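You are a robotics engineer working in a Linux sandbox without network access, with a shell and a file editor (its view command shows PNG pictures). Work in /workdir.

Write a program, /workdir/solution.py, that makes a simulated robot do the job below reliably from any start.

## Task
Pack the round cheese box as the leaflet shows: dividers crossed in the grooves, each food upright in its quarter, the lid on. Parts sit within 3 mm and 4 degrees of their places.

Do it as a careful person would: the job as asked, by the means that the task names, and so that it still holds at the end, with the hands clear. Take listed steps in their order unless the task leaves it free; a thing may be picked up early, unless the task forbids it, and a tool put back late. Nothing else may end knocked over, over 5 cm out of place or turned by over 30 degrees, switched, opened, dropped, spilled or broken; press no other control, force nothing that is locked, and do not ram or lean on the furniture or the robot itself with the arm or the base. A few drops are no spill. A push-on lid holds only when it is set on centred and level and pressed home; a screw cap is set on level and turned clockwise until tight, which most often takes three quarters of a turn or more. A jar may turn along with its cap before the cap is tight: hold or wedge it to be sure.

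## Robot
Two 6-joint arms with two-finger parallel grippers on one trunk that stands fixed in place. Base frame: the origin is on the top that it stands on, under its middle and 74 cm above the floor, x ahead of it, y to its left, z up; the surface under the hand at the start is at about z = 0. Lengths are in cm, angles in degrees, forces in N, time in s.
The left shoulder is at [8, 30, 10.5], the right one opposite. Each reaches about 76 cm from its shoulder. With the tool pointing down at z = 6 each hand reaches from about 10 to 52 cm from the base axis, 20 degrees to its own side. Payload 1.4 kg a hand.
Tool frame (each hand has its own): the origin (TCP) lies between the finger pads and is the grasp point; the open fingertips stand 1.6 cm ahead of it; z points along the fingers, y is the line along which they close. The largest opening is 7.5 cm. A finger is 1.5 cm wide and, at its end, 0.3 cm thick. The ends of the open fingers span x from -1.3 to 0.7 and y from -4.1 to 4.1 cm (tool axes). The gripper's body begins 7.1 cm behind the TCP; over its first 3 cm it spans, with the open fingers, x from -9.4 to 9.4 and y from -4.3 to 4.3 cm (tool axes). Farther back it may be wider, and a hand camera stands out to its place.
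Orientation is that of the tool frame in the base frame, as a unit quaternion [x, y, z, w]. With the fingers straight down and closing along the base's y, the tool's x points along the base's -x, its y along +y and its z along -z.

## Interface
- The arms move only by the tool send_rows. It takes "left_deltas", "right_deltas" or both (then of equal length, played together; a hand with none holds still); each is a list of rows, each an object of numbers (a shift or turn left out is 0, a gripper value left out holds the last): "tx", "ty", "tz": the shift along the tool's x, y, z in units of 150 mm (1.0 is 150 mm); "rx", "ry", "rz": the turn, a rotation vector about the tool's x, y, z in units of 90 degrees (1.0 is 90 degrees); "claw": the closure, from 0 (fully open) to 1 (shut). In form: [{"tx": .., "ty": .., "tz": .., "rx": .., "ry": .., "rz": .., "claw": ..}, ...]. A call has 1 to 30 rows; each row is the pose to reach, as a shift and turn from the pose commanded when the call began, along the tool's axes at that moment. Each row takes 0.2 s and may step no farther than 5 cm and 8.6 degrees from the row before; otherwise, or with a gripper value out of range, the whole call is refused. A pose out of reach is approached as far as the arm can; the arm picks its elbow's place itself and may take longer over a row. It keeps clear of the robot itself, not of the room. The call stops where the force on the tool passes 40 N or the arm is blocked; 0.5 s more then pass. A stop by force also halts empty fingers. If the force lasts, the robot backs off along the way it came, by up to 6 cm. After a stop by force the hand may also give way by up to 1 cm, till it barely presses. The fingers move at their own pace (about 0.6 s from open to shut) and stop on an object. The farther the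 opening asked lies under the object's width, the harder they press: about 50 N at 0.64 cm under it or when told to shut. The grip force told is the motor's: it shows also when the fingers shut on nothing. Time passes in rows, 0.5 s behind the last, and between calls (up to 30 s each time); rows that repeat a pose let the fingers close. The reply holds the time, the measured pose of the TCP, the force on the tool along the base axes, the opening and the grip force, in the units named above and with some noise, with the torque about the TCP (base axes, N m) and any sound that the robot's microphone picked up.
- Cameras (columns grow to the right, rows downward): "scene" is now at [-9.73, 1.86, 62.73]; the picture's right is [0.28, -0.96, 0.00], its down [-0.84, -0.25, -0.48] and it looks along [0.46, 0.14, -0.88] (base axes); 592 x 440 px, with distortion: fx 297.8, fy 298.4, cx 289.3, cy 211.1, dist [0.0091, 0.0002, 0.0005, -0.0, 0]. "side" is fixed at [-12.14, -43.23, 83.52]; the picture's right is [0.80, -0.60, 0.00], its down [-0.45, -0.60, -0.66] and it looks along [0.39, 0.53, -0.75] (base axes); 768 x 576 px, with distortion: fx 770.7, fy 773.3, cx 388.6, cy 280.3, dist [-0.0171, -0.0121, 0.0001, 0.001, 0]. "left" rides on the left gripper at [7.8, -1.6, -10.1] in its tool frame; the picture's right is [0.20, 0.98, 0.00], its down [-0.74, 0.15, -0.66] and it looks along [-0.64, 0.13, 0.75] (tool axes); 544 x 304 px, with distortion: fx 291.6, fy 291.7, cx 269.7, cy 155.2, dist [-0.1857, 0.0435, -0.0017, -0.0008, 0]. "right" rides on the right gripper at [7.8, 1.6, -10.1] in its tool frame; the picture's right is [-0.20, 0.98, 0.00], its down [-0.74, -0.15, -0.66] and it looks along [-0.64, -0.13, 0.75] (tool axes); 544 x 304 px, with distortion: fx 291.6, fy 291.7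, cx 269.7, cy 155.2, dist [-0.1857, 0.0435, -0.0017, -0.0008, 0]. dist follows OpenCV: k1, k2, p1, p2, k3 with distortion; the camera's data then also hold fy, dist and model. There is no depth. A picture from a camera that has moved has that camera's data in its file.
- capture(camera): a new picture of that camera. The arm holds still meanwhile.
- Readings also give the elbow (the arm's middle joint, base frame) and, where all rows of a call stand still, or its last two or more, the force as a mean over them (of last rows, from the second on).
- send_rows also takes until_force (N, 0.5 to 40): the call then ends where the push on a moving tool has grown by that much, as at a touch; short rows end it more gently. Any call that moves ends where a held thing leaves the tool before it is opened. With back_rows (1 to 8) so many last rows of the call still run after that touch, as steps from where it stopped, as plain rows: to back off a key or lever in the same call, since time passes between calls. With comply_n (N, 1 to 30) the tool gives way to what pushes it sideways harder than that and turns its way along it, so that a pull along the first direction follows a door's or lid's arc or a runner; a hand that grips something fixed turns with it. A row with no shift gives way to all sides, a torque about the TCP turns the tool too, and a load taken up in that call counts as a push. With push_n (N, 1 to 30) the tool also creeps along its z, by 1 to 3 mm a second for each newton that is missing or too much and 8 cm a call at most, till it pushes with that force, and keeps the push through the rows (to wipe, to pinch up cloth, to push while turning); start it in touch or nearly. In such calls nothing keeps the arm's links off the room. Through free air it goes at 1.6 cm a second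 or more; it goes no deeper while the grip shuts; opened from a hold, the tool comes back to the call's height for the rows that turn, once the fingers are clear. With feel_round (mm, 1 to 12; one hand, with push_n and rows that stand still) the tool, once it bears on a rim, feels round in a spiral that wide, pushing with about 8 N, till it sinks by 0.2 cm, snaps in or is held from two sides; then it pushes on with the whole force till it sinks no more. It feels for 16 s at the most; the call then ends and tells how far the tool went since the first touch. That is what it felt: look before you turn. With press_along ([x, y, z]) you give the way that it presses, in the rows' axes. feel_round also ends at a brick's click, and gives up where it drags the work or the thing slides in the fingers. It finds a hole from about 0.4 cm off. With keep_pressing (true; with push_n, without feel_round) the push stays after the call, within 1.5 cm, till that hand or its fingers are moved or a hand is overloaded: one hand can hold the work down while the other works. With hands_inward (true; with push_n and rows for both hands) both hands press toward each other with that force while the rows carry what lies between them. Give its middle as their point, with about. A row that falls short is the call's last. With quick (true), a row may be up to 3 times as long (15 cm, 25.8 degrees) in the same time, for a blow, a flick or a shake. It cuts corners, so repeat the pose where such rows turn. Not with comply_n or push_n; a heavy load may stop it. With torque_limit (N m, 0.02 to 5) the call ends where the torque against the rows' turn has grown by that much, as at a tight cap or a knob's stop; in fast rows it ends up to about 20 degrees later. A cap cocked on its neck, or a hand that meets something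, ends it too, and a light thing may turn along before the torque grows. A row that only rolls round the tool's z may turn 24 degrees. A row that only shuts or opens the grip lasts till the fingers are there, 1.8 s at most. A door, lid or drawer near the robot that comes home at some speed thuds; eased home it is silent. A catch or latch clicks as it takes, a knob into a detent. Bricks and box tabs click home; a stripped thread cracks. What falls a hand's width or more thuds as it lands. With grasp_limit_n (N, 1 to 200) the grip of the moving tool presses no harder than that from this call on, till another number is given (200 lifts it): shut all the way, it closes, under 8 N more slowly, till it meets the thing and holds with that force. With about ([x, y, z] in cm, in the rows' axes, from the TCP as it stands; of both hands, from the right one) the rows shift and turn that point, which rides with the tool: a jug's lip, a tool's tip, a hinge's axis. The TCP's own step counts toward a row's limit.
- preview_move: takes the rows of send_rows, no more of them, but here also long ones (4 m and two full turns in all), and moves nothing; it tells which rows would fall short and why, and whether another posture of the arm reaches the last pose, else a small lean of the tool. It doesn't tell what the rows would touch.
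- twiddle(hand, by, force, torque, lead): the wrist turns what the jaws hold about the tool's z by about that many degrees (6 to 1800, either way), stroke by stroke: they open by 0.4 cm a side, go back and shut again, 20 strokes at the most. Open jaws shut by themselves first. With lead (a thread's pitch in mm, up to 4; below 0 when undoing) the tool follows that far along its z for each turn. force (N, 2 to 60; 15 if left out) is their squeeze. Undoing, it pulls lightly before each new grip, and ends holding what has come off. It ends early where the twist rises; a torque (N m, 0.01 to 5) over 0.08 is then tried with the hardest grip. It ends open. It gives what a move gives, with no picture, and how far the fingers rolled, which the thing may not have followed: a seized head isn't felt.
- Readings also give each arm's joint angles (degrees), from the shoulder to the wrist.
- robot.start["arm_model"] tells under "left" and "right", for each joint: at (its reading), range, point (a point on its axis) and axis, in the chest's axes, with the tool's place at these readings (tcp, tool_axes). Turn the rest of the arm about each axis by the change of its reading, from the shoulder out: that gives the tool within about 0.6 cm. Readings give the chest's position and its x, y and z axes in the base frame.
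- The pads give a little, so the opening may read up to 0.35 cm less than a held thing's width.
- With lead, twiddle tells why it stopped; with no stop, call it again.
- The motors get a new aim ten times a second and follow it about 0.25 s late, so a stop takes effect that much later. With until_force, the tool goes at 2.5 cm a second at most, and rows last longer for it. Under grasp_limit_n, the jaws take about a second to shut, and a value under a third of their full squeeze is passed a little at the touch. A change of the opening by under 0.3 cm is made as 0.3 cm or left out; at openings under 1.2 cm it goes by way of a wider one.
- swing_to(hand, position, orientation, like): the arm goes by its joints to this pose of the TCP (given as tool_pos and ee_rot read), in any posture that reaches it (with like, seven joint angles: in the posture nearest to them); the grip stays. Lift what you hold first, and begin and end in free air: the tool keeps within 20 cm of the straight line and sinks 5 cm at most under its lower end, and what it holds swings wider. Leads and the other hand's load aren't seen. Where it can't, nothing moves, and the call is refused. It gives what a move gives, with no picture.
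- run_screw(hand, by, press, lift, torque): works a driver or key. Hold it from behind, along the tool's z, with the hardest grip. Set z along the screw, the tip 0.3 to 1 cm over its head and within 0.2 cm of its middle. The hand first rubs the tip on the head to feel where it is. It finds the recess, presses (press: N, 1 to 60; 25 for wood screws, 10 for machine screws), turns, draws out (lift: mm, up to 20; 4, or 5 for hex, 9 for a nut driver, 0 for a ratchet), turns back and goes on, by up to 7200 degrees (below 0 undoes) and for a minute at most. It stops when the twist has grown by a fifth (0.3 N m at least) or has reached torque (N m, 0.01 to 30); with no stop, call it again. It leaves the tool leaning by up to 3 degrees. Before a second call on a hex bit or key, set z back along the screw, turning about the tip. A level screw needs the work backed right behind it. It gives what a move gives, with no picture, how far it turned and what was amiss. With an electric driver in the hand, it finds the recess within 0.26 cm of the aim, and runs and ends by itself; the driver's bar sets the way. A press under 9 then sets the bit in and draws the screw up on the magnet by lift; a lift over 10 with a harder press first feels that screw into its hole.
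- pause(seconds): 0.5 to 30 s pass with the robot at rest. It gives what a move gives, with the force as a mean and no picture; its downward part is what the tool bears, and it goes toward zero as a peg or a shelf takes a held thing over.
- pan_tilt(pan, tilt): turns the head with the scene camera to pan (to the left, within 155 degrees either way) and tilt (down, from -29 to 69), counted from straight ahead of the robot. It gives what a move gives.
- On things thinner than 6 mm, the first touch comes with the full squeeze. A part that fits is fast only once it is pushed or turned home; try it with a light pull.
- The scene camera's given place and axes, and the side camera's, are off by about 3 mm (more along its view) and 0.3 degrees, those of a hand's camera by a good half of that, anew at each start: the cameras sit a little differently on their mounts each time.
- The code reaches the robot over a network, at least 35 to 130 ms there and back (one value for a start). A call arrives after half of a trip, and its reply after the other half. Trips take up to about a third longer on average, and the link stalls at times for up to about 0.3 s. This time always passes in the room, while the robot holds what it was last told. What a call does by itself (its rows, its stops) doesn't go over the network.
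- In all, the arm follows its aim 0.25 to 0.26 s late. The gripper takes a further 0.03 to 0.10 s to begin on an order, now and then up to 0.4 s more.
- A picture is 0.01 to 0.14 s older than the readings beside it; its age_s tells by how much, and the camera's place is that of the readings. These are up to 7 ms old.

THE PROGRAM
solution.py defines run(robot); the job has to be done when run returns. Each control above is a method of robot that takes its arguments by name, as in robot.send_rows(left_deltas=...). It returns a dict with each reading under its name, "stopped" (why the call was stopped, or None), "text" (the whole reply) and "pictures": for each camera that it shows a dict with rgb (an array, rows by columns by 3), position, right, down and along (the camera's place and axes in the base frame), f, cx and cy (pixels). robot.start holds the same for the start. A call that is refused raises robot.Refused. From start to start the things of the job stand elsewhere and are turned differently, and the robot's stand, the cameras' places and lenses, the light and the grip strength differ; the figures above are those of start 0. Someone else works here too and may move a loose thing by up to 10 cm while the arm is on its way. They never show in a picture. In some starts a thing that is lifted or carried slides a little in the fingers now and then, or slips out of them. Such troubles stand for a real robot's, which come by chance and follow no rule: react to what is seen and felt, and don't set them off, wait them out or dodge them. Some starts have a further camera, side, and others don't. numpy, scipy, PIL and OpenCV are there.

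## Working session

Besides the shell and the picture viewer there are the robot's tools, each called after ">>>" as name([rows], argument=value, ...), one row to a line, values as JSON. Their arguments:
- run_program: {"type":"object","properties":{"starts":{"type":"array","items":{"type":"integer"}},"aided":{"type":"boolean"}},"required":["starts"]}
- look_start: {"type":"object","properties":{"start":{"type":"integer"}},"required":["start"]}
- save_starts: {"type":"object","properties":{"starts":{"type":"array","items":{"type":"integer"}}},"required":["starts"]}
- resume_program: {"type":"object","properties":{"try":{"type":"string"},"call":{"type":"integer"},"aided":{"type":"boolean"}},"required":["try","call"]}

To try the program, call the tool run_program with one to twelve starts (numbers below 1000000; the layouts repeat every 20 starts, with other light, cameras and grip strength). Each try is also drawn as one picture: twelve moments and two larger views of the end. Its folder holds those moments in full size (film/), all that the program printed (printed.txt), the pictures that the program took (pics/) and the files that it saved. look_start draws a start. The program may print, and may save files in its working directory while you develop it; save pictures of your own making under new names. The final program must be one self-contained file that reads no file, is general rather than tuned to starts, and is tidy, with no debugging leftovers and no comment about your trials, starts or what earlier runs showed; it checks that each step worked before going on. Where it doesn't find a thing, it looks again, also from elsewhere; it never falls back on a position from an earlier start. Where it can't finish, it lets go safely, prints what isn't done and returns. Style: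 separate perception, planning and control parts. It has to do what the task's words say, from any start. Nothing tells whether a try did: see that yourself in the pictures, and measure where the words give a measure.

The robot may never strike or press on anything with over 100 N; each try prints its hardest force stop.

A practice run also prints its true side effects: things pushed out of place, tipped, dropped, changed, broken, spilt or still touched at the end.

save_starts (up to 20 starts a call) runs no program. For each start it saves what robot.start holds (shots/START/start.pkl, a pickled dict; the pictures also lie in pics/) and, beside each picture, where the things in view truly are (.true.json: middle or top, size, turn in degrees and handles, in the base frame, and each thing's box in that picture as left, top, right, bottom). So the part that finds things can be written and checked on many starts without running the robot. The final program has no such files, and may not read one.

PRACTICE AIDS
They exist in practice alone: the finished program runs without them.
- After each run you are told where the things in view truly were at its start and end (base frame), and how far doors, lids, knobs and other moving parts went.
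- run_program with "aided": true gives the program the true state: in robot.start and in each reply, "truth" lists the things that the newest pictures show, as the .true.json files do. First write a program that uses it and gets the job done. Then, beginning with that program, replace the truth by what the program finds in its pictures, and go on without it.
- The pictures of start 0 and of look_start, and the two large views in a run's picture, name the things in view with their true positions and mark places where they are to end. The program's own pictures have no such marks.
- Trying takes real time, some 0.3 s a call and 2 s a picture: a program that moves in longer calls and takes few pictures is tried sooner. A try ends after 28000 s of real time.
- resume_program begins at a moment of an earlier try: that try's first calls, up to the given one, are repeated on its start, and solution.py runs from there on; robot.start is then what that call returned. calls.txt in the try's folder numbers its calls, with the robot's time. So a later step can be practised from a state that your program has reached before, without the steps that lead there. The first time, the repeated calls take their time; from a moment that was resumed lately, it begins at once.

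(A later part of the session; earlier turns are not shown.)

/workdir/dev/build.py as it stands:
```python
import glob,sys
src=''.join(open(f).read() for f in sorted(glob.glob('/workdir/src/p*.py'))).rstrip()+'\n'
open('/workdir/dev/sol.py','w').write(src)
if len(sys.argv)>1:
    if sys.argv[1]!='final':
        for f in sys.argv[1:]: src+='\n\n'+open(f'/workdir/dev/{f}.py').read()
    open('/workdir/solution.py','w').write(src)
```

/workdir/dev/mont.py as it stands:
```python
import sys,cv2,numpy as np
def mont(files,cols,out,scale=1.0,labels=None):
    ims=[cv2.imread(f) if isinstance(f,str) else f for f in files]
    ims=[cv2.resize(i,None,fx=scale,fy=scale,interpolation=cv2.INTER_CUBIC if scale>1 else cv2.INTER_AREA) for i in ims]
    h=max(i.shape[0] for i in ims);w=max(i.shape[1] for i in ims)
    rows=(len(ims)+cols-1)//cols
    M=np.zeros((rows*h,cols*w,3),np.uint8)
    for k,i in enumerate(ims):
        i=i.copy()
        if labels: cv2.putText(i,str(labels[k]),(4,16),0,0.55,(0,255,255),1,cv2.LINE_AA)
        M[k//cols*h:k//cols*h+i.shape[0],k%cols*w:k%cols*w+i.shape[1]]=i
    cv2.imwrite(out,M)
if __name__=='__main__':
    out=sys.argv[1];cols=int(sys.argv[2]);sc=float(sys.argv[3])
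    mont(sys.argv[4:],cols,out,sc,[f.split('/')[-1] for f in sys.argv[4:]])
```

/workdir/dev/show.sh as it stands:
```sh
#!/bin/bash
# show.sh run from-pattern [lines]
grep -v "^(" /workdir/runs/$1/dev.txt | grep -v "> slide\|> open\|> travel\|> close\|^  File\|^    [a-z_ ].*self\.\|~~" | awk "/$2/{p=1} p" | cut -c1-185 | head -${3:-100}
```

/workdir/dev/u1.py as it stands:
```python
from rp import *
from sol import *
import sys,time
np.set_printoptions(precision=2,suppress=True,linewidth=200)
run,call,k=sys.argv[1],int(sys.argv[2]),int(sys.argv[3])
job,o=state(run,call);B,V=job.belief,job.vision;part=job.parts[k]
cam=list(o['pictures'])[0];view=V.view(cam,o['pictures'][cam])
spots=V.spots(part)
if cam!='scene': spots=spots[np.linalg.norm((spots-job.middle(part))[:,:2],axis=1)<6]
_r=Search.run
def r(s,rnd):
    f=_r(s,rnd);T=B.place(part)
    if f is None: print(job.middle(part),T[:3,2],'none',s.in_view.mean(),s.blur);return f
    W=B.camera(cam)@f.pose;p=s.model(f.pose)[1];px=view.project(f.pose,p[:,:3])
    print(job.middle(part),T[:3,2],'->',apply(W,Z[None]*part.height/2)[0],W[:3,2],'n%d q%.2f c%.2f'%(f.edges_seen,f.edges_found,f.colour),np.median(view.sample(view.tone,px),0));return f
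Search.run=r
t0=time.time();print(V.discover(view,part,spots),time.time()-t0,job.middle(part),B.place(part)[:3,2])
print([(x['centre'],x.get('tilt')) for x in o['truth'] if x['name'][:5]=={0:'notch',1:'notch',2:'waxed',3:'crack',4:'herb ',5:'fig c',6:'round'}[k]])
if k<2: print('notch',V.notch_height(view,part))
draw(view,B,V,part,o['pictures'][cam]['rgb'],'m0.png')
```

```bash
cd /workdir/dev; ./show.sh 015_start65 "PIC 18 scene" 110
```

```text
   PIC 18 scene #51
     obs box ok n265 q0.77 c0.85 off [-0.01 0.07 -0.10] [-0.1 -0.1 -0.8] est [39.27 15.19 2.79] tilt0.0 yaw-101.6 TRUE [39.4 14.7 2.8] yaw-102.0
   > line_up A [0.00 0.00 0.00]y-0.0 p0.0 r180.0
     #52 t134 r 3 rows   rd [37.95 12.19 9.80]y76.8 p43.0 r-0.7 F [2 2 0] w 0.3 35.0  
    PIC 19 right #53
      obs box ok n305 q0.84 c0.90 off [0.06 0.07 0.02] [-0.0 0.3 0.0] est [39.27 15.18 2.79] tilt0.1 yaw-101.6 TRUE [39.4 14.7 2.8] yaw-102.0
      obs A out of view
    PIC 20 scene #54
      obs box ok n258 q0.77 c0.86 off [-0.07 0.09 -0.20] [-0.1 -0.1 -1.0] est [39.28 15.18 2.79] tilt0.1 yaw-101.6 TRUE [39.4 14.7 2.8] yaw-102.0
      obs A ok n103 q0.81 c0.91 off [-0.07 0.12 0.17] [-0.1 -0.8 0.1] est [0.10 -0.04 7.38] tilt0.1 yaw-180.0 err [0.09 0.06 -0.02] tilt1
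    > settle [38.55 11.66 8.69]y78.4 p40.0 r0.0 0.07
      #55 t136 r 2 rows   rd [37.94 12.16 9.94]y76.8 p42.8 r-0.7 F [-2 -0 -1] w 0.3 35.7  
      #56 t137 r 2 rows   rd [38.00 12.23 9.97]y76.8 p43.0 r-0.9 F [-1 -0 -1] w 0.3 35.7  
      settled [-0.02 -0.03 0.07] [0.1 0.0 0.1]
    #57 t139 r 7 rows   rd [37.97 12.29 8.38]y76.9 p43.3 r-1.2 F [1 -0 0] w 0.3 35.1  
   PIC 21 right #58
     obs box ok n278 q0.87 c0.86 off [-0.01 -0.08 -0.03] [-0.1 0.2 0.0] est [39.27 15.18 2.79] tilt0.1 yaw-101.6 TRUE [39.4 14.7 2.8] yaw-102.0
     obs A out of view
   > push [38.55 11.66 3.90]y78.4 p40.0 r0.0 5
    #59 t142 r 13 rows {'until_force': 16}  rd [38.14 12.39 5.08]y77.0 p43.4 r-1.0 F [0 -2 4] w 0.3 35.6  
   PIC 22 right #60
     obs box ok n193 q0.87 c0.85 off [0.02 0.08 -0.06] [-0.1 0.1 0.0] est [39.27 15.18 2.79] tilt0.1 yaw-101.6 TRUE [39.4 14.7 2.8] yaw-102.0
     obs lid FAIL n219 q0.12 c0.54 off [0.00 -0.06 0.01] [0.0 0.0 0.1] est [-19.89 -10.41 2.36] tilt0.1 err [-0.06 -0.10 -0.00] tilt0
     obs A out of view
   > let_go A box
     #61 t144 r 2 rows  0.6799999999999999 rd [38.09 12.32 4.39]y77.0 p42.9 r-0.9 F [-1 0 2] w 2.43 0.0  
     #62 t146 r 8 rows   rd [38.15 12.25 9.55]y76.8 p42.7 r-0.7 F [0 -1 -2] w 2.43 0.1  
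   > confirm right A
     #63 t150 r 13 rows  0.0 rd [29.16 11.10 12.34]y30.2 p28.8 r2.4 F [1 2 0] w 7.49 0.1  
    PIC 23 right #64
      obs box ok n322 q0.86 c0.90 off [-0.02 -0.03 0.13] [-0.0 -0.2 0.3] est [39.27 15.17 2.79] tilt0.1 yaw-101.6 TRUE [39.4 14.7 2.8] yaw-102.0
      obs A ok n70 q0.80 c0.82 off [0.01 0.03 -0.09] [0.1 1.2 -0.1] est [0.05 0.00 2.64] tilt0.5 yaw-0.3 err [0.16 0.03 -0.06] tilt0
 PACKED A [0.04 -0.06 0.60] est [0.05 0.00 2.64] tilt0.5 yaw-0.3 err [0.16 0.03 -0.06] tilt0
 > pack B
  > pick B
    #65 t156 r 25 rows   rd [30.06 -30.32 30.52]y-3.2 p52.7 r2.1 F [1 2 -2] w 7.49 0.1  
   > take B left [-3.63 0.00 3.53]y0.0 p40.0 r0.0  4.879840288172676
     #66 t161 l 21 rows  0.0 rd [21.85 66.35 17.13]y56.4 p26.1 r-0.6 F [-1 -3 -2] w 7.49 0.0  
     #67 t166 l 21 rows  0.0 rd [52.70 22.43 14.37]y-38.9 p36.8 r0.0 F [-5 1 -3] w 7.49 0.2  
     #68 t170 l 21 rows  0.0 rd [44.11 -10.95 9.64]y-87.5 p42.6 r0.8 F [4 -4 0] w 7.49 0.0  
    PIC 24 left #69
      obs B FAIL n110 q0.72 c0.30 off [0.06 -0.12 -0.01] [-0.1 -0.0 -0.2] est [27.11 11.14 2.58] tilt0.1 yaw16.5 err [-0.05 0.25 -0.07] tilt180
      obs B FAIL n109 q0.73 c0.30 off [0.24 -0.11 -0.02] [-0.2 0.0 -0.2] est [27.11 11.14 2.58] tilt0.1 yaw16.5 err [-0.05 0.25 -0.07] tilt180
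    SETBACK the divider with its notch down is not where it was expected
> work
 > withdraw
 > survey
   #70 t176 l 21 rows   rd [52.76 25.03 14.48]y-36.0 p36.8 r-0.1 F [1 -1 1] w 7.49 0.0  
   #71 t180 l 21 rows   rd [19.72 66.84 17.39]y59.6 p26.3 r-0.6 F [-2 -3 -2] w 7.49 0.0  
   #72 t185 l 21 rows   rd [-6.13 68.39 15.60]y107.4 p21.5 r-1.0 F [-0 1 1] w 7.49 0.1  
  PIC 25 scene #73
    obs B ok n142 q0.80 c0.87 off [0.04 0.02 -0.07] [0.0 0.0 -0.5] est [27.11 11.14 2.58] tilt0.1 yaw16.5 err [-0.05 0.25 -0.07] tilt180
 > pack B
  > pick B
   > take B left [-3.63 0.00 3.53]y0.0 p40.0 r0.0  4.880328014972169
     #74 t190 l 21 rows  0.0 rd [21.62 66.06 17.30]y56.3 p26.4 r-0.5 F [2 6 4] w 7.49 0.0  
     #75 t195 l 21 rows  0.0 rd [52.54 22.58 14.29]y-39.1 p36.7 r-0.1 F [-6 0 -3] w 7.49 0.1  
     #76 t200 l 21 rows  0.0 rd [44.14 -10.89 9.71]y-87.7 p42.5 r1.2 F [-2 2 -0] w 7.49 0.0  
    PIC 26 left #77
      obs B ok n109 q0.69 c0.32 off [-0.02 -0.14 -0.02] [-0.1 -0.0 -0.2] est [27.12 11.13 2.58] tilt0.1 yaw16.4 err [-0.04 0.25 -0.07] tilt180
     #78 t202 l 4 rows  0.6799999999999999 rd [44.15 -10.69 7.35]y-86.9 p42.1 r0.2 F [1 -2 1] w 2.39 0.0  
    PIC 27 left #79
      obs B FAIL n126 q0.65 c0.28 off [0.04 0.02 0.00] [-0.1 0.0 0.1] est [27.12 11.13 2.58] tilt0.1 yaw16.4 err [-0.05 0.25 -0.07] tilt180
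      obs B FAIL n126 q0.65 c0.28 off [0.04 0.02 0.00] [-0.1 0.0 0.1] est [27.12 11.13 2.58] tilt0.1 yaw16.4 err [-0.05 0.25 -0.07] tilt180
    SETBACK the divider with its notch down is not where it was expected
> work
 > withdraw
   #80 t204 l 4 rows   rd [44.05 -10.56 9.14]y-86.7 p42.0 r0.0 F [-2 2 0] w 2.39 0.0  
 > survey
   #81 t208 l 21 rows   rd [51.96 26.31 10.69]y-33.6 p36.0 r-0.7 F [-5 -0 -2] w 2.39 0.0  
   #82 t213 l 21 rows   rd [18.01 67.02 14.08]y62.7 p26.0 r-1.3 F [1 1 0] w 2.39 0.1  
   #83 t218 l 20 rows   rd [-6.47 68.06 15.51]y107.8 p21.0 r-1.2 F [1 -0 -0] w 2.39 0.0  
  PIC 28 scene #84
    obs B ok n142 q0.77 c0.83 off [0.04 0.04 -0.06] [0.0 0.0 -0.4] est [27.12 11.13 2.58] tilt0.1 yaw16.4 err [-0.04 0.25 -0.07] tilt180
 > pack B
  > pick B
   > take B left [-3.63 0.00 3.53]y0.0 p40.0 r0.0  4.879143680703771
     #85 t223 l 21 rows  0.0 rd [21.38 66.03 13.71]y56.2 p26.4 r-0.6 F [1 4 3] w 7.49 0.0  
     #86 t228 l 21 rows  0.0 rd [52.60 22.52 10.97]y-39.4 p37.1 r0.1 F [4 -0 0] w 7.49 0.1  
     #87 t233 l 21 rows  0.0 rd [44.19 -10.84 9.40]y-87.6 p42.4 r0.9 F [-3 3 -1] w 7.49 0.0  
    PIC 29 left #88
      obs B ok n112 q0.72 c0.31 off [-0.04 -0.06 -0.01] [-0.1 -0.0 -0.1] est [27.12 11.12 2.58] tilt0.1 yaw16.4 err [-0.05 0.25 -0.07] tilt180
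     #89 t235 l 4 rows  0.6799999999999999 rd [44.16 -10.71 7.20]y-86.6 p41.8 r-0.1 F [-4 4 -1] w 2.36 0.1  
    PIC 30 left #90
      obs B FAIL n124 q0.68 c0.27 off [-0.38 -0.01 0.01] [-0.0 -0.1 -0.0] est [27.12 11.12 2.58] tilt0.1 yaw16.4 err [-0.05 0.24 -0.07] tilt180
      obs B FAIL n124 q0.67 c0.28 off [-0.44 -0.01 0.02] [0.0 -0.1 0.0] est [27.12 11.12 2.58] tilt0.1 yaw16.4 err [-0.05 0.24 -0.07] tilt180
    SETBACK the divider with its notch down is not where it was expected
> work
 > withdraw
   #91 t237 l 4 rows   rd [44.03 -10.60 8.95]y-86.5 p41.8 r-0.3 F [0 0 -1] w 2.36 0.1  
 > survey
   #92 t241 l 21 rows   rd [51.95 26.26 10.70]y-33.6 p35.9 r-0.7 F [6 0 2] w 2.36 0.0  
   #93 t246 l 21 rows   rd [17.87 67.11 13.99]y62.7 p25.9 r-1.2 F [0 -4 -2] w 2.36 0.0  
   #94 t251 l 20 rows   rd [-6.20 68.20 15.46]y107.6 p21.1 r-1.4 F [1 -0 1] w 2.36 0.0  
  PIC 31 scene #95
    obs B ok n142 q0.77 c0.87 off [0.03 0.06 -0.08] [0.0 0.0 -0.3] est [27.12 11.12 2.58] tilt0.1 yaw16.4 err [-0.05 0.25 -0.07] tilt180
 > pack B
  > pick B
   > take B left [-4.23 0.00 3.53]y0.0 p40.0 r0.0  4.878464506938677
     #96 t256 l 21 rows  0.0 rd [21.94 65.72 13.59]y54.9 p26.4 r-0.9 F [1 0 0] w 7.49 0.0  
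     #97 t261 l 21 rows  0.0 rd [52.32 20.92 10.60]y-42.2 p37.4 r0.0 F [-0 1 -1] w 7.49 0.1  
     #98 t265 l 20 rows  0.0 rd [44.14 -10.33 9.47]y-87.4 p42.3 r0.7 F [-2 3 -2] w 7.49 0.1  
    PIC 32 left #99
      obs B ok n115 q0.68 c0.30 off [0.14 -0.05 0.00] [-0.1 -0.0 0.0] est [27.12 11.11 2.59] tilt0.1 yaw16.4 err [-0.05 0.25 -0.07] tilt180
     #100 t267 l 4 rows  0.6799999999999999 rd [44.24 -10.14 7.36]y-86.8 p42.2 r0.2 F [1 -1 1] w 2.43 0.1  
    PIC 33 left #101
      obs B FAIL n128 q0.66 c0.27 off [0.04 0.06 0.01] [-0.0 -0.0 0.1] est [27.12 11.11 2.59] tilt0.1 yaw16.4 err [-0.05 0.24 -0.07] tilt180
      obs B FAIL n128 q0.66 c0.27 off [0.05 0.06 0.01] [-0.0 -0.0 0.1] est [27.12 11.11 2.59] tilt0.1 yaw16.4 err [-0.05 0.24 -0.07] tilt180
    SETBACK the divider with its notch down is not where it was expected
> work
```

```bash
cd /workdir/dev; cat mv.py; python mv.py 015_start65 2 1 24 27 9 22
```

```text
import sys
from mont import mont
run=sys.argv[1];ids=[]
for a in sys.argv[4:]:
    ids+=list(range(int(a.split('-')[0]),int(a.split('-')[-1])+1))
mont(['/workdir/runs/%s/v%03d.jpg'%(run,i) for i in ids],int(sys.argv[2]),'/workdir/dev/m0.png',float(sys.argv[3]),ids)
```

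View /workdir/dev/m0.png

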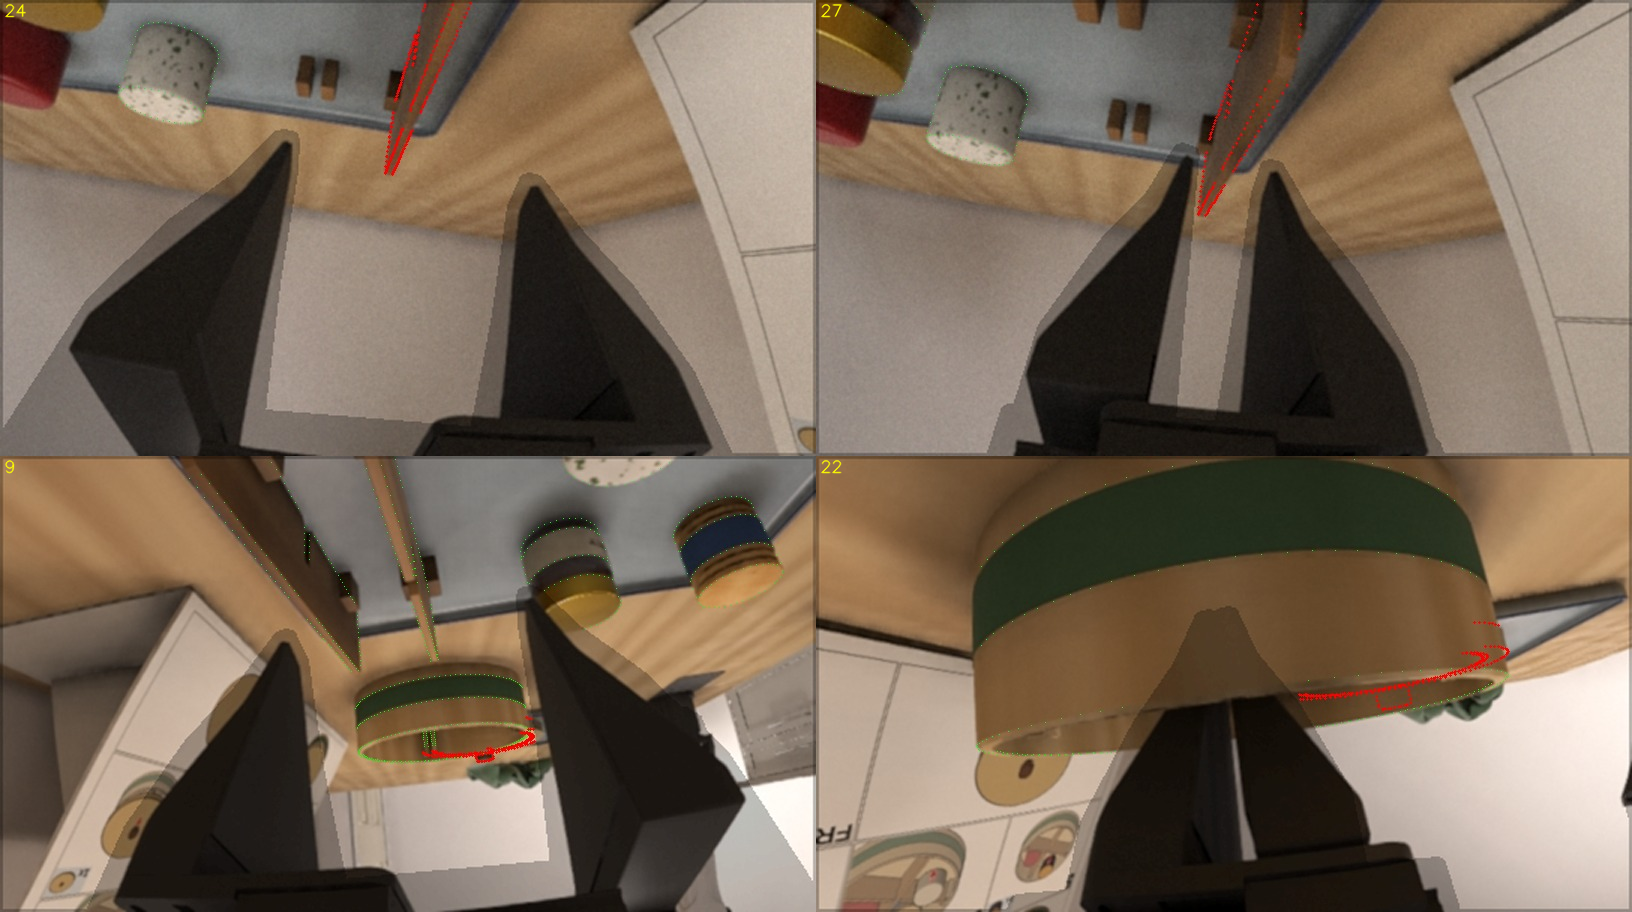

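```bash
cd /workdir/dev; ./show.sh 015_start64 "> pack A" 400 | grep -v "^ *#\|settle" | head -130
```

```text
 > pack A
  > pick A
   > take A right [-3.28 0.00 3.75]y0.0 p25.0 r0.0  4.792837064767963
    PIC 9 right #25
      obs lid FAIL n130 q0.33 c0.56 off [-0.01 0.04 -0.15] [-0.1 -0.1 -0.0] est [-25.01 -7.96 2.43] tilt0.1 err [0.09 -0.08 0.01] tilt0
      obs A ok n117 q0.93 c0.47 off [-0.05 0.00 -0.01] [0.1 -0.0 -0.1] est [27.79 5.17 2.59] tilt0.1 yaw-175.3 err [0.13 -0.03 0.01] tilt0
    PIC 10 right #27
      obs A ok n88 q0.72 c0.52 off [-0.27 0.02 -0.01] [0.0 -0.0 -0.1] est [27.81 5.17 2.60] tilt0.1 yaw-175.3 err [0.15 -0.02 0.01] tilt0
  PIC 11 right #32
    obs lid FAIL n164 q0.44 c0.55 off [0.01 0.09 -0.03] [-0.0 -0.0 -0.0] est [-25.01 -7.95 2.42] tilt0.1 err [0.09 -0.08 0.01] tilt0
    obs A out of view
  > place_divider A [0.00 0.00 0.00]y-0.0 p0.0 r180.0
   > carry A [33.19 16.18 0.49]y-97.3 p-0.0 r-179.9 box
    PIC 12 right #34
      obs box ok n301 q0.87 c0.93 off [-0.04 -0.24 -0.16] [-0.2 -0.1 -0.1] est [33.18 16.20 2.79] tilt0.1 yaw-97.3 TRUE [32.6 15.9 2.8] yaw-97.0
      obs A out of view
   PIC 13 scene #35
     obs box ok n262 q0.66 c0.83 off [0.18 0.10 -0.08] [0.0 -0.0 -1.8] est [33.18 16.17 2.80] tilt0.1 yaw-97.3 TRUE [32.6 15.9 2.8] yaw-97.0
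   > line_up A [0.00 0.00 0.00]y-0.0 p0.0 r180.0
    PIC 14 right #37
      obs box ok n288 q0.86 c0.94 off [0.03 0.03 0.00] [-0.0 0.3 -0.0] est [33.16 16.15 2.80] tilt0.1 yaw-97.3 TRUE [32.6 15.9 2.8] yaw-97.0
      obs A out of view
    PIC 15 scene #38
      obs box ok n259 q0.69 c0.83 off [0.03 0.02 -0.13] [-0.0 -0.1 -1.1] est [33.16 16.15 2.80] tilt0.0 yaw-97.3 TRUE [32.6 15.9 2.8] yaw-97.0
      obs A ok n95 q0.87 c0.88 off [-0.34 0.39 0.59] [-0.1 0.3 0.3] est [-0.02 0.02 7.44] tilt0.2 yaw-179.9 err [0.08 0.02 0.04] tilt0
   PIC 16 right #40
     obs box ok n285 q0.87 c0.92 off [0.02 0.01 -0.00] [-0.0 0.3 -0.0] est [33.14 16.12 2.80] tilt0.1 yaw-97.3 TRUE [32.6 15.9 2.8] yaw-97.0
     obs A out of view
   > push [32.73 12.91 4.16]y82.7 p25.1 r-0.0 5
   PIC 17 right #42
     obs box ok n276 q0.90 c0.90 off [0.05 -0.07 -0.05] [-0.1 0.2 -0.2] est [33.14 16.12 2.80] tilt0.1 yaw-97.3 TRUE [32.6 15.9 2.8] yaw-97.0
     obs A out of view
   > let_go A box
   > confirm right A
    PIC 18 right #46
      obs box ok n318 q0.87 c0.89 off [0.04 0.10 0.18] [0.2 -0.1 0.0] est [33.14 16.12 2.80] tilt0.1 yaw-97.3 TRUE [32.6 15.9 2.8] yaw-97.0
      obs A ok n69 q0.90 c0.74 off [-0.05 -0.06 0.08] [-0.4 -0.2 -0.0] est [-0.04 -0.01 2.75] tilt0.1 yaw0.0 err [0.16 0.02 0.05] tilt0
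 PACKED A [0.04 0.05 0.12] est [-0.04 -0.01 2.75] tilt0.1 yaw0.0 err [0.16 0.02 0.05] tilt0
 > pack B
  > pick B
   > take B left [-3.52 0.00 3.61]y0.0 p35.0 r0.0  4.827326780772395
    PIC 19 left #51
      obs B ok n111 q0.72 c0.35 off [-0.02 -0.06 -0.01] [-0.1 -0.0 -0.2] est [27.36 9.66 2.62] tilt0.1 yaw4.6 err [0.07 0.02 -0.02] tilt180
    PIC 20 left #53
      obs B FAIL n124 q0.68 c0.28 off [-0.32 0.04 0.01] [-0.0 -0.1 0.1] est [27.36 9.65 2.62] tilt0.1 yaw4.6 err [0.06 0.02 -0.02] tilt180
      obs B FAIL n124 q0.68 c0.28 off [-0.34 0.04 0.02] [-0.0 -0.1 0.1] est [27.36 9.65 2.62] tilt0.1 yaw4.6 err [0.06 0.02 -0.02] tilt180
    SETBACK the divider with its notch down is not where it was expected
> work
 > withdraw
 > survey
  PIC 21 scene #57
    obs B ok n142 q0.91 c0.87 off [0.05 0.14 -0.09] [-0.0 0.0 -0.1] est [27.36 9.65 2.62] tilt0.1 yaw4.6 err [0.07 0.03 -0.02] tilt180
 > pack B
  > pick B
   > take B left [-3.52 0.00 3.61]y0.0 p35.0 r0.0  4.8256486071937985
    PIC 22 left #60
      obs B ok n118 q0.64 c0.36 off [0.14 -0.03 0.01] [-0.0 0.0 -0.1] est [27.36 9.65 2.62] tilt0.1 yaw4.6 err [0.06 0.04 -0.02] tilt180
    PIC 23 left #62
      obs B FAIL n125 q0.70 c0.29 off [-0.40 0.03 0.02] [-0.0 -0.1 0.0] est [27.36 9.65 2.62] tilt0.1 yaw4.6 err [0.06 0.04 -0.02] tilt180
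      obs B FAIL n125 q0.70 c0.29 off [-0.43 0.03 0.02] [0.0 -0.1 0.1] est [27.36 9.65 2.62] tilt0.1 yaw4.6 err [0.06 0.04 -0.02] tilt180
    SETBACK the divider with its notch down is not where it was expected
> work
 > withdraw
 > survey
  PIC 24 scene #66
    obs B ok n142 q0.92 c0.87 off [0.04 0.14 -0.08] [-0.0 0.0 -0.2] est [27.36 9.65 2.62] tilt0.1 yaw4.6 err [0.06 0.04 -0.02] tilt180
    obs leaflet FAIL n64 q0.12 c0.80 off [0.03 -0.01 0.02] [0.0 -0.0 0.0] 
    obs leaflet ok n64 q1.00 c0.70 off [1.34 0.84 0.18] [0.0 0.0 -0.7] 
 > pack B
  > pick B
   > take B left [-4.00 0.00 3.69]y0.0 p30.0 r0.0  4.823523414416842
    PIC 25 left #69
      obs B ok n120 q0.64 c0.41 off [0.11 -0.02 0.01] [-0.0 0.0 -0.0] est [27.36 9.66 2.62] tilt0.1 yaw4.6 err [0.06 0.05 -0.02] tilt180
    PIC 26 left #71
      obs B ok n132 q0.65 c0.33 off [-0.01 0.06 0.00] [0.0 -0.0 0.1] est [27.36 9.66 2.62] tilt0.1 yaw4.6 err [0.06 0.05 -0.02] tilt180
  SABOTAGE B
  SETBACK the divider with its notch down slipped out
> work
 > withdraw
 > survey
  PIC 27 scene #82
    obs B ok n70 q0.91 c0.73 off [-0.03 0.57 -0.12] [8.1 -0.3 -0.2] est [-1.36 1.07 1.32] tilt76.7 yaw-0.8 err [-28.28 -9.18 -7.73] tilt170
    DISCOVER B [34.28 17.33 1.32][-0.96 0.14 0.23] est [-1.36 1.07 1.32] tilt76.7 yaw-0.8 err [-28.28 -9.18 -7.73] tilt170
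 > pack B
  > pick B
   > examine B
    PIC 28 left #85
      obs B out of view
      DISCOVER B False False
    PIC 29 left #87
      obs B ok n53 q0.61 c0.85 off [-0.01 -0.07 0.20] [-0.0 0.3 -0.0] est [1.26 0.26 1.96] tilt90.0 yaw-0.3 err [-25.66 -9.99 -7.09] tilt170
      DISCOVER B [33.15 14.83 1.95][-0.99 0.13 0.00] est [1.26 0.26 1.96] tilt90.0 yaw-0.3 err [-25.66 -9.99 -7.09] tilt170
    PIC 30 left #89
      obs B FAIL n81 q0.43 c0.69 off [-1.51 0.04 -1.55] [0.2 -0.2 -0.2] est [1.26 0.26 1.96] tilt90.0 yaw-0.3 err [-25.66 -9.99 -7.09] tilt170
      obs B out of view
      DISCOVER B False False
    PIC 31 left #92
      obs B ok n91 q0.60 c0.85 off [0.05 0.00 0.14] [0.0 -0.1 -0.0] est [-3.62 -0.31 7.35] tilt5.4 yaw-0.2 err [-30.53 -10.57 -1.70] tilt170
      DISCOVER B [33.19 19.73 7.35][-0.09 0.00 1.00] est [-3.62 -0.31 7.35] tilt5.4 yaw-0.2 err [-30.53 -10.57 -1.70] tilt170
    PIC 32 left #94
      obs B ok n84 q0.57 c0.59 off [-0.28 -0.88 0.86] [-0.3 -1.9 -1.5] est [-3.96 -1.21 8.13] tilt5.3 yaw-1.9 err [-30.87 -11.47 -0.91] tilt170
   > take B left [2.46 0.00 3.89]y0.0 p5.0 r0.0  4.129117715798213
    PIC 33 left #96
      obs B ok n87 q0.59 c0.88 off [0.51 0.10 -0.01] [-0.3 0.3 1.6] est [-3.70 -1.12 8.21] tilt4.9 yaw-0.2 err [-30.62 -11.38 -0.83] tilt170
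    PIC 34 left #98
      obs B ok n88 q0.57 c0.89 off [0.23 -0.02 0.01] [0.1 0.0 0.2] est [-3.64 -1.14 8.25] tilt5.0 yaw-0.1 err [-30.56 -11.39 -0.79] tilt170
    SETBACK the fingers did not get hold of the divider with its notch down
> work
 > withdraw
 > survey
  PIC 35 scene #106
    obs B ok n70 q0.91 c0.70 off [-0.02 0.55 -0.13] [7.8 -0.1 -0.1] est [-1.37 1.08 1.29] tilt76.5 yaw-0.8 err [-28.29 -9.17 -7.75] tilt170
    DISCOVER B [34.27 17.34 1.29][-0.96 0.14 0.23] est [-1.37 1.08 1.29] tilt76.5 yaw-0.8 err [-28.29 -9.17 -7.75] tilt170
 > pack B
  > pick B
   > examine B
    PIC 36 left #109
      obs B ok n95 q0.89 c0.83 off [-0.24 -0.30 1.05] [2.7 3.4 1.9] est [0.04 -0.34 3.01] tilt172.9 yaw-2.6 err [-26.88 -10.57 -6.03] tilt170
      DISCOVER B [32.64 16.11 3.00][0.09 -0.08 -0.99] est [0.04 -0.34 3.01] tilt172.9 yaw-2.6 err [-26.88 -10.57 -6.03] tilt170
    PIC 37 left #111
      obs B ok n62 q0.95 c0.92 off [-0.19 0.06 -0.01] [-0.2 -0.2 0.3] est [-0.04 -0.34 2.96] tilt173.3 yaw-2.6 err [-26.96 -10.57 -6.07] tilt170
   SETBACK no hand can get at the divider with its notch down
> work
 > withdraw
 > survey
  PIC 38 scene #114
    obs B ok n71 q0.92 cnan off [-0.04 0.55 -0.11] [7.9 -0.3 -0.1] est [-1.43 1.14 1.21] tilt76.3 yaw-0.9 err [-28.35 -9.09 -7.83] tilt170
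    DISCOVER B [34.26 17.39 1.21][-0.96 0.14 0.24] est [-1.43 1.14 1.21] tilt76.3 yaw-0.9 err [-28.35 -9.09 -7.83] tilt170
 > pack B
  > pick B
```

```bash
cd /workdir/dev; ./show.sh 015_start64 "PIC 26 left" 25; python mv.py 015_start64 2 1 27 35 29 31; tail -30 ../runs/015_start64/printed.txt
```

```text
    PIC 26 left #71
      obs B ok n132 q0.65 c0.33 off [-0.01 0.06 0.00] [0.0 -0.0 0.1] est [27.36 9.66 2.62] tilt0.1 yaw4.6 err [0.06 0.05 -0.02] tilt180
    > settle [39.40 -8.25 7.07]y-92.6 p30.0 r0.1 0.25
      settled [-0.12 0.08 -0.25] [0.6 0.4 -0.1]
     #72 t194 l 7 rows   rd [38.94 -8.34 3.91]y-94.1 p31.1 r-1.7 F [2 -2 1] w 2.4 0.0  
    > settle [39.40 -8.25 4.06]y-92.6 p30.0 r0.1 0.13
      #73 t195 l 2 rows   rd [38.95 -8.30 3.90]y-94.1 p31.0 r-1.6 F [-1 1 -1] w 2.4 0.0  
      #74 t196 l 2 rows   rd [39.00 -8.47 4.11]y-94.5 p31.2 r-1.2 F [-2 2 -0] w 2.4 0.1  
      settled [-0.10 -0.06 0.03] [-0.1 -0.0 0.1]
     #75 t199 l 7 rows {'grasp_limit_n': 40} 1.0 rd [39.04 -8.46 4.14]y-94.5 p31.2 r-1.2 F [0 -0 0] w 0.34 32.7  
     #76 t200 l 1 rows   rd [39.04 -8.46 4.14]y-94.5 p31.2 r-1.2 F [1 -1 -0] w 0.34 33.6  
   #77 t202 l 8 rows   rd [38.89 -8.29 10.68]y-94.5 p31.2 r-1.1 F [-4 3 -1] w 0.34 33.1  
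   #78 t204 l 9 rows   rd [38.99 -8.01 10.70]y-71.1 p28.4 r-13.0 F [-4 2 -1] w 0.34 33.3  
  SABOTAGE B
   #79 t206 l 2 rows  0.84 rd [39.05 -8.10 10.81]y-71.2 p28.6 r-12.8 F [-3 2 -1] w 1.24 0.0  
  SETBACK the divider with its notch down slipped out
> work
 > withdraw
 > survey
   #80 t212 l 29 rows   rd [38.62 49.28 12.68]y19.7 p23.8 r-7.2 F [5 3 3] w 1.24 0.0  
   #81 t218 l 29 rows   rd [-5.16 67.49 15.01]y106.0 p19.5 r-1.8 F [1 -1 -1] w 1.24 0.1  
  PIC 27 scene #82
    obs B ok n70 q0.91 c0.73 off [-0.03 0.57 -0.12] [8.1 -0.3 -0.2] est [-1.36 1.07 1.32] tilt76.7 yaw-0.8 err [-28.28 -9.18 -7.73] tilt170
    DISCOVER B [34.28 17.33 1.32][-0.96 0.14 0.23] est [-1.36 1.07 1.32] tilt76.7 yaw-0.8 err [-28.28 -9.18 -7.73] tilt170
 > pack B
Setback: the divider with its notch down is not where it was expected
Setback: the divider with its notch down is not where it was expected
Setback: the divider with its notch down slipped out
Setback: the fingers did not get hold of the divider with its notch down
Setback: no hand can get at the divider with its notch down
Setback: no hand can get at the divider with its notch down
Setback: the divider with its notch down is not where it was expected
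Setback: the divider with its notch down did not go into its grooves
Setback: the divider with its notch down can't be brought to its place
Setback: the divider with its notch down can't be brought to its place
Setback: the divider with its notch down can't be brought to its place
Setback: the divider with its notch down can't be brought to its place
Setback: the divider with its notch down can't be brought to its place
Setback: the divider with its notch down can't be brought to its place
Not done: divider with its notch down, cheddar, crackers, goat cheese, jar, lid
A 0.04/0.05/0.1 t528 cpu86 pics73 calls206
```

View /workdir/dev/m0.png

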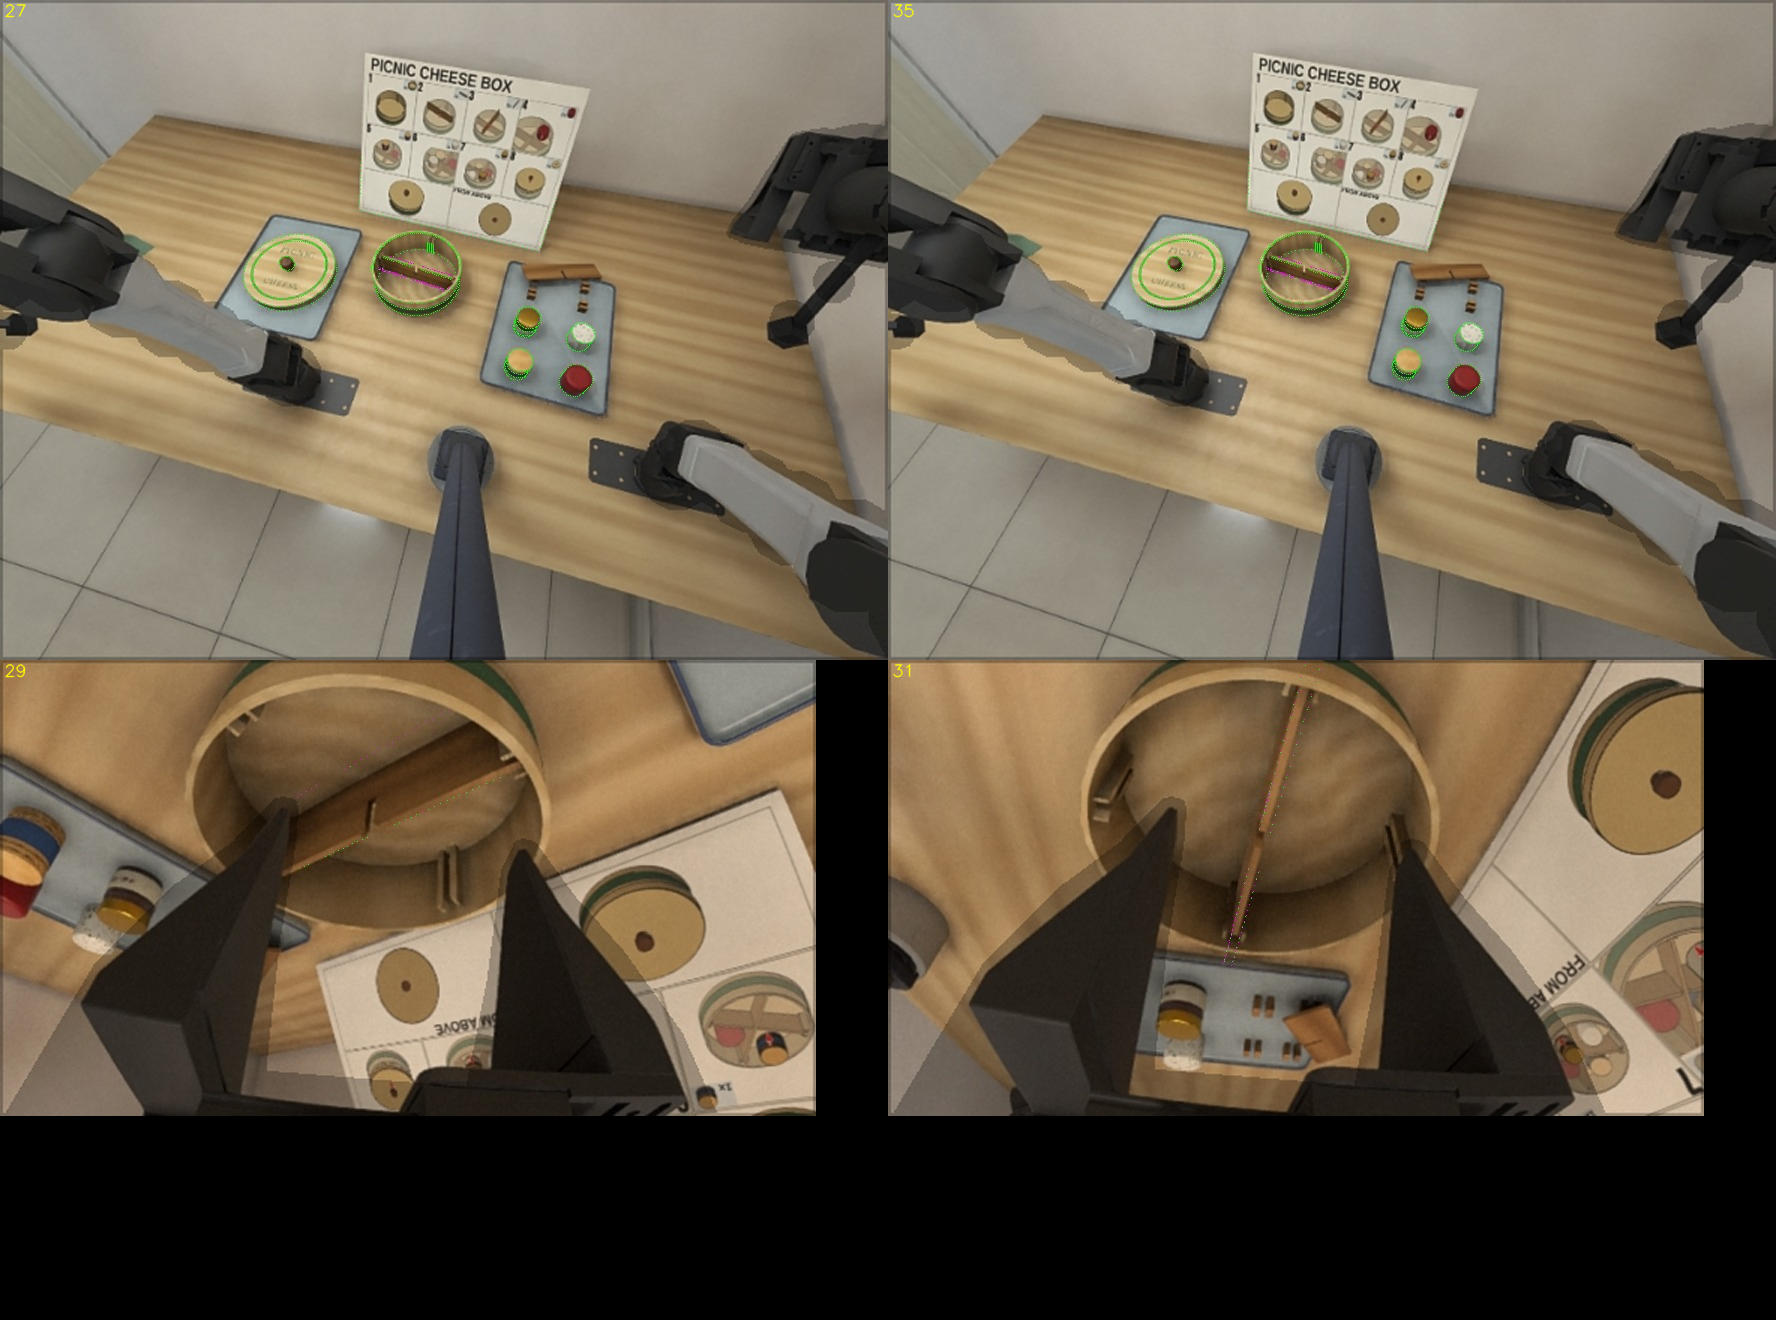

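```bash
cd /workdir/dev; python mv.py 015_start62 2 1 11-16; ./show.sh 015_start62 "SABOTAGE" 60 | grep -v "^ *#\|settle"; python build.py; python u1.py 015_start64 82 1 | cut -c1-170; cp m0.png m1.png;  python mv.py 015_start62 2 1 11-16
```

```text
  SABOTAGE A
  SETBACK the divider with its notch up slipped out
> work
 > withdraw
 > survey
  PIC 11 scene #35
    obs A ok n142 q0.82 c0.76 off [-0.04 -0.02 0.05] [0.1 -0.0 0.2] est [28.50 6.09 2.60] tilt0.0 yaw21.7 err [0.00 0.58 -0.99] tilt9
    DISCOVER A [35.14 -12.77 2.60][-0.00 -0.00 1.00] est [28.50 6.09 2.60] tilt0.0 yaw21.7 err [0.00 0.58 -0.99] tilt9
 > pack A
  > pick A
   > examine A
    PIC 12 right #37
      obs A ok n47 q1.00 cnan off [0.17 -0.17 -0.10] [-2.1 0.5 -0.0] est [28.67 14.49 0.10] tilt34.9 yaw-5.6 err [0.16 8.98 -3.49] tilt9
      DISCOVER A [43.55 -12.51 0.11][-0.56 0.10 0.82] est [28.67 14.49 0.10] tilt34.9 yaw-5.6 err [0.16 8.98 -3.49] tilt9
    PIC 13 right #39
      obs A out of view
      obs A ok n76 q0.93 c0.65 off [0.25 0.01 -0.27] [0.1 -0.4 0.0] est [28.88 10.75 0.55] tilt41.9 yaw22.7 err [0.37 5.25 -3.04] tilt9
      DISCOVER A [39.81 -12.89 0.56][-0.61 -0.27 0.74] est [28.88 10.75 0.55] tilt41.9 yaw22.7 err [0.37 5.25 -3.04] tilt9
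    PIC 14 right #41
      obs A FAIL n109 q0.22 c0.31 off [0.55 1.01 -1.36] [0.1 -9.2 -3.8] est [28.88 10.75 0.55] tilt41.9 yaw22.7 err [0.37 5.25 -3.04] tilt9
      obs A ok n65 q0.94 c0.83 off [0.16 -0.00 -0.06] [-0.1 1.4 0.0] est [33.64 7.79 2.18] tilt10.5 yaw19.6 err [5.13 2.28 -1.41] tilt9
      DISCOVER A [37.08 -17.79 2.19][-0.14 -0.12 0.98] est [33.64 7.79 2.18] tilt10.5 yaw19.6 err [5.13 2.28 -1.41] tilt9
    PIC 15 right #44
      obs A ok n106 q0.62 c0.77 off [-0.86 -0.22 -0.56] [-1.1 -4.1 -0.6] est [33.31 7.70 1.41] tilt9.1 yaw18.2 err [4.80 2.20 -2.18] tilt9
   > take A right [1.80 0.00 3.69]y0.0 p30.0 r0.0  6.1143122918563755
    PIC 16 right #47
      obs B FAIL n86 q0.89 c0.28 off [0.00 0.00 -0.01] [-0.1 0.0 -0.1] est [28.75 10.97 2.57] tilt0.0 yaw-2.2 err [0.08 0.07 -0.02] tilt180
      obs lid FAIL n251 q0.37 c0.63 off [-0.01 0.03 -0.02] [-0.0 -0.1 -0.0] est [-24.78 2.12 2.41] tilt0.1 err [0.05 -0.01 0.01] tilt0
      obs A ok n77 q0.65 c0.65 off [0.24 -0.45 0.58] [-0.1 -0.7 0.6] est [33.36 7.90 2.41] tilt9.6 yaw-161.7 err [4.85 2.38 -1.19] tilt9
    PIC 17 right #49
      obs lid FAIL n95 q0.18 c0.50 off [0.00 -0.04 0.06] [0.0 0.1 0.0] est [-24.78 2.12 2.40] tilt0.1 err [0.05 0.01 0.01] tilt0
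      obs A FAIL n91 q0.39 c0.56 off [-0.14 -0.06 0.04] [0.1 0.1 0.3] est [33.35 7.90 2.40] tilt9.6 yaw-161.8 err [4.85 2.38 -1.20] tilt9
      obs A ok n101 q0.51 c0.40 off [1.42 0.02 0.27] [0.1 0.4 0.2] est [32.01 7.39 2.58] tilt9.7 yaw-161.6 err [3.51 1.87 -1.03] tilt9
  PIC 18 right #55
    obs A ok n41 q0.60 c0.45 off [0.30 -0.05 -0.01] [-0.1 -4.5 -0.0] est [31.94 7.13 9.69] tilt8.4 yaw-161.3 err [3.52 1.20 -0.22] tilt9
  > place_divider A [0.00 0.00 0.00]y-0.0 p0.0 r180.0
   > carry A [27.63 15.42 0.49]y-87.2 p-0.0 r-179.9 box
    PIC 19 right #57
      obs box ok n225 q0.89 c0.87 off [-0.09 -0.30 -0.07] [-0.3 -0.0 -0.2] est [27.62 15.43 2.79] tilt0.0 yaw-87.2 TRUE [27.7 15.6 2.8] yaw-87.0
      obs A ok n40 q0.60 c0.86 off [0.02 -0.05 0.08] [-0.0 -1.4 -0.0] est [-0.01 0.28 9.46] tilt1.0 yaw-179.6 err [3.59 0.10 -0.34] tilt2
[29.4 15.6  7.2] [0. 0. 1.] -> [29.79 15.92  7.51] [-0.09  0.06  0.99] n140 q0.71 c0.72 [-0.64  0.13  0.18]
[ 41.4 -12.6   2.4] [0. 0. 1.] -> [ 41.43 -12.24   2.39] [0. 0. 1.] n142 q0.75 c0.70 [-0.28  0.14  0.15]
[ 41.4 -12.6   2.4] [0. 0. 1.] -> [ 41.41 -12.4    2.49] [-0.01  0.08  1.  ] n142 q0.71 c0.71 [-0.27  0.14  0.15]
[29.4 12.   7.2] [0. 0. 1.] -> [28.95 14.52  8.5 ] [-0.1   0.05  0.99] n140 q0.76 c0.69 [-0.61  0.13  0.17]
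[ 42.6 -12.6   0.4] [-0.97 -0.25  0.  ] -> [ 42.64 -12.57   0.17] [-0.97 -0.25 -0.  ] n106 q0.65 c0.82 [-0.31  0.12  0.12]
[ 42.6 -12.6   0.4] [-0.97 -0.25  0.  ] -> [ 43.23 -12.35   0.06] [-0.9  -0.32  0.3 ] n142 q0.66 c0.76 [-0.28  0.14  0.15]
[31.2 16.2  5.2] [-0.98  0.18  0.  ] -> [31.34 16.25  4.94] [-0.9   0.13  0.42] n133 q0.78 c0.76 [-0.65  0.12  0.17]
[34.2 16.2  5.2] [-0.98  0.2   0.  ] -> [34.6  15.99  5.58] [-0.98  0.15  0.11] n104 q0.78 c0.59 [-0.21  0.01  0.03]
[ 43.2 -15.6   0.4] [-0.95 -0.3   0.  ] -> [ 42.51 -12.84   0.42] [-0.97 -0.26  0.  ] n106 q0.64 c0.83 [-0.31  0.12  0.11]
[ 43.2 -15.6   0.4] [-0.95 -0.3   0.  ] -> [ 42.62 -15.67   0.67] [-0.89 -0.28 -0.35] n106 q0.55 c0.58 [-0.32  0.03  0.02]
[ 41.4 -12.6   2. ] [-0.97 -0.24  0.  ] -> [ 41.18 -12.45   1.89] [-0.97 -0.25  0.  ] n106 q0.58 c0.81 [-0.3   0.11  0.1 ]
[ 41.4 -12.6   2. ] [-0.97 -0.24  0.  ] -> [ 42.47 -12.19   0.98] [-0.89 -0.34  0.3 ] n142 q0.66 c0.77 [-0.28  0.14  0.15]
[33.6 17.4  2. ] [-0.98  0.17  0.  ] -> [32.85 17.69  1.91] [-0.99  0.1   0.  ] n65 q0.69 c0.40 [-0.18 -0.   -0.01]
[33.6 17.4  2. ] [-0.98  0.17  0.  ] -> [34.15 17.33  1.  ] [-0.91  0.14  0.38] n98 q0.88 c0.79 [-0.65  0.13  0.17]
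[30.6 15.6  6.8] [-1.    0.09  0.  ] -> [31.03 16.03  5.46] [-0.89  0.07  0.44] n142 q0.84 c0.77 [-0.6   0.13  0.17]
[36.6 18.   2. ] [-0.98  0.18  0.  ] -> [37.21 16.91  2.13] [-0.98  0.18 -0.  ] n57 q0.59 c0.49 [-0.14  0.    0.02]
[36.6 18.   2. ] [-0.98  0.18  0.  ] -> [31.1  16.51  4.84] [-0.13  0.02 -0.99] n56 q0.79 c0.77 [-0.6   0.13  0.18]
[39. 21.  2.] [-0.44 -0.9   0.  ] -> [38.78 21.38  2.01] [-0.45 -0.89  0.  ] n53 q0.49 c0.64 [-0.28  0.02  0.03]
[39. 21.  2.] [-0.44 -0.9   0.  ] -> [38.93 21.34  1.88] [-0.41 -0.89  0.22] n53 q0.67 c0.64 [-0.28  0.02  0.03]
[34.15 17.33  1.  ] [-0.91  0.14  0.38] -> [34.39 17.35  1.18] [-0.96  0.14  0.25] n70 q0.91 c0.73 [-0.66  0.14  0.18]
True 4.127532243728638 [34.28 17.33  1.32] [-0.96  0.14  0.23]
[([32.6, 16.1, 2.7], 0), ([41.0, -12.4, 1.7], 79)]
notch -0.35012504
```

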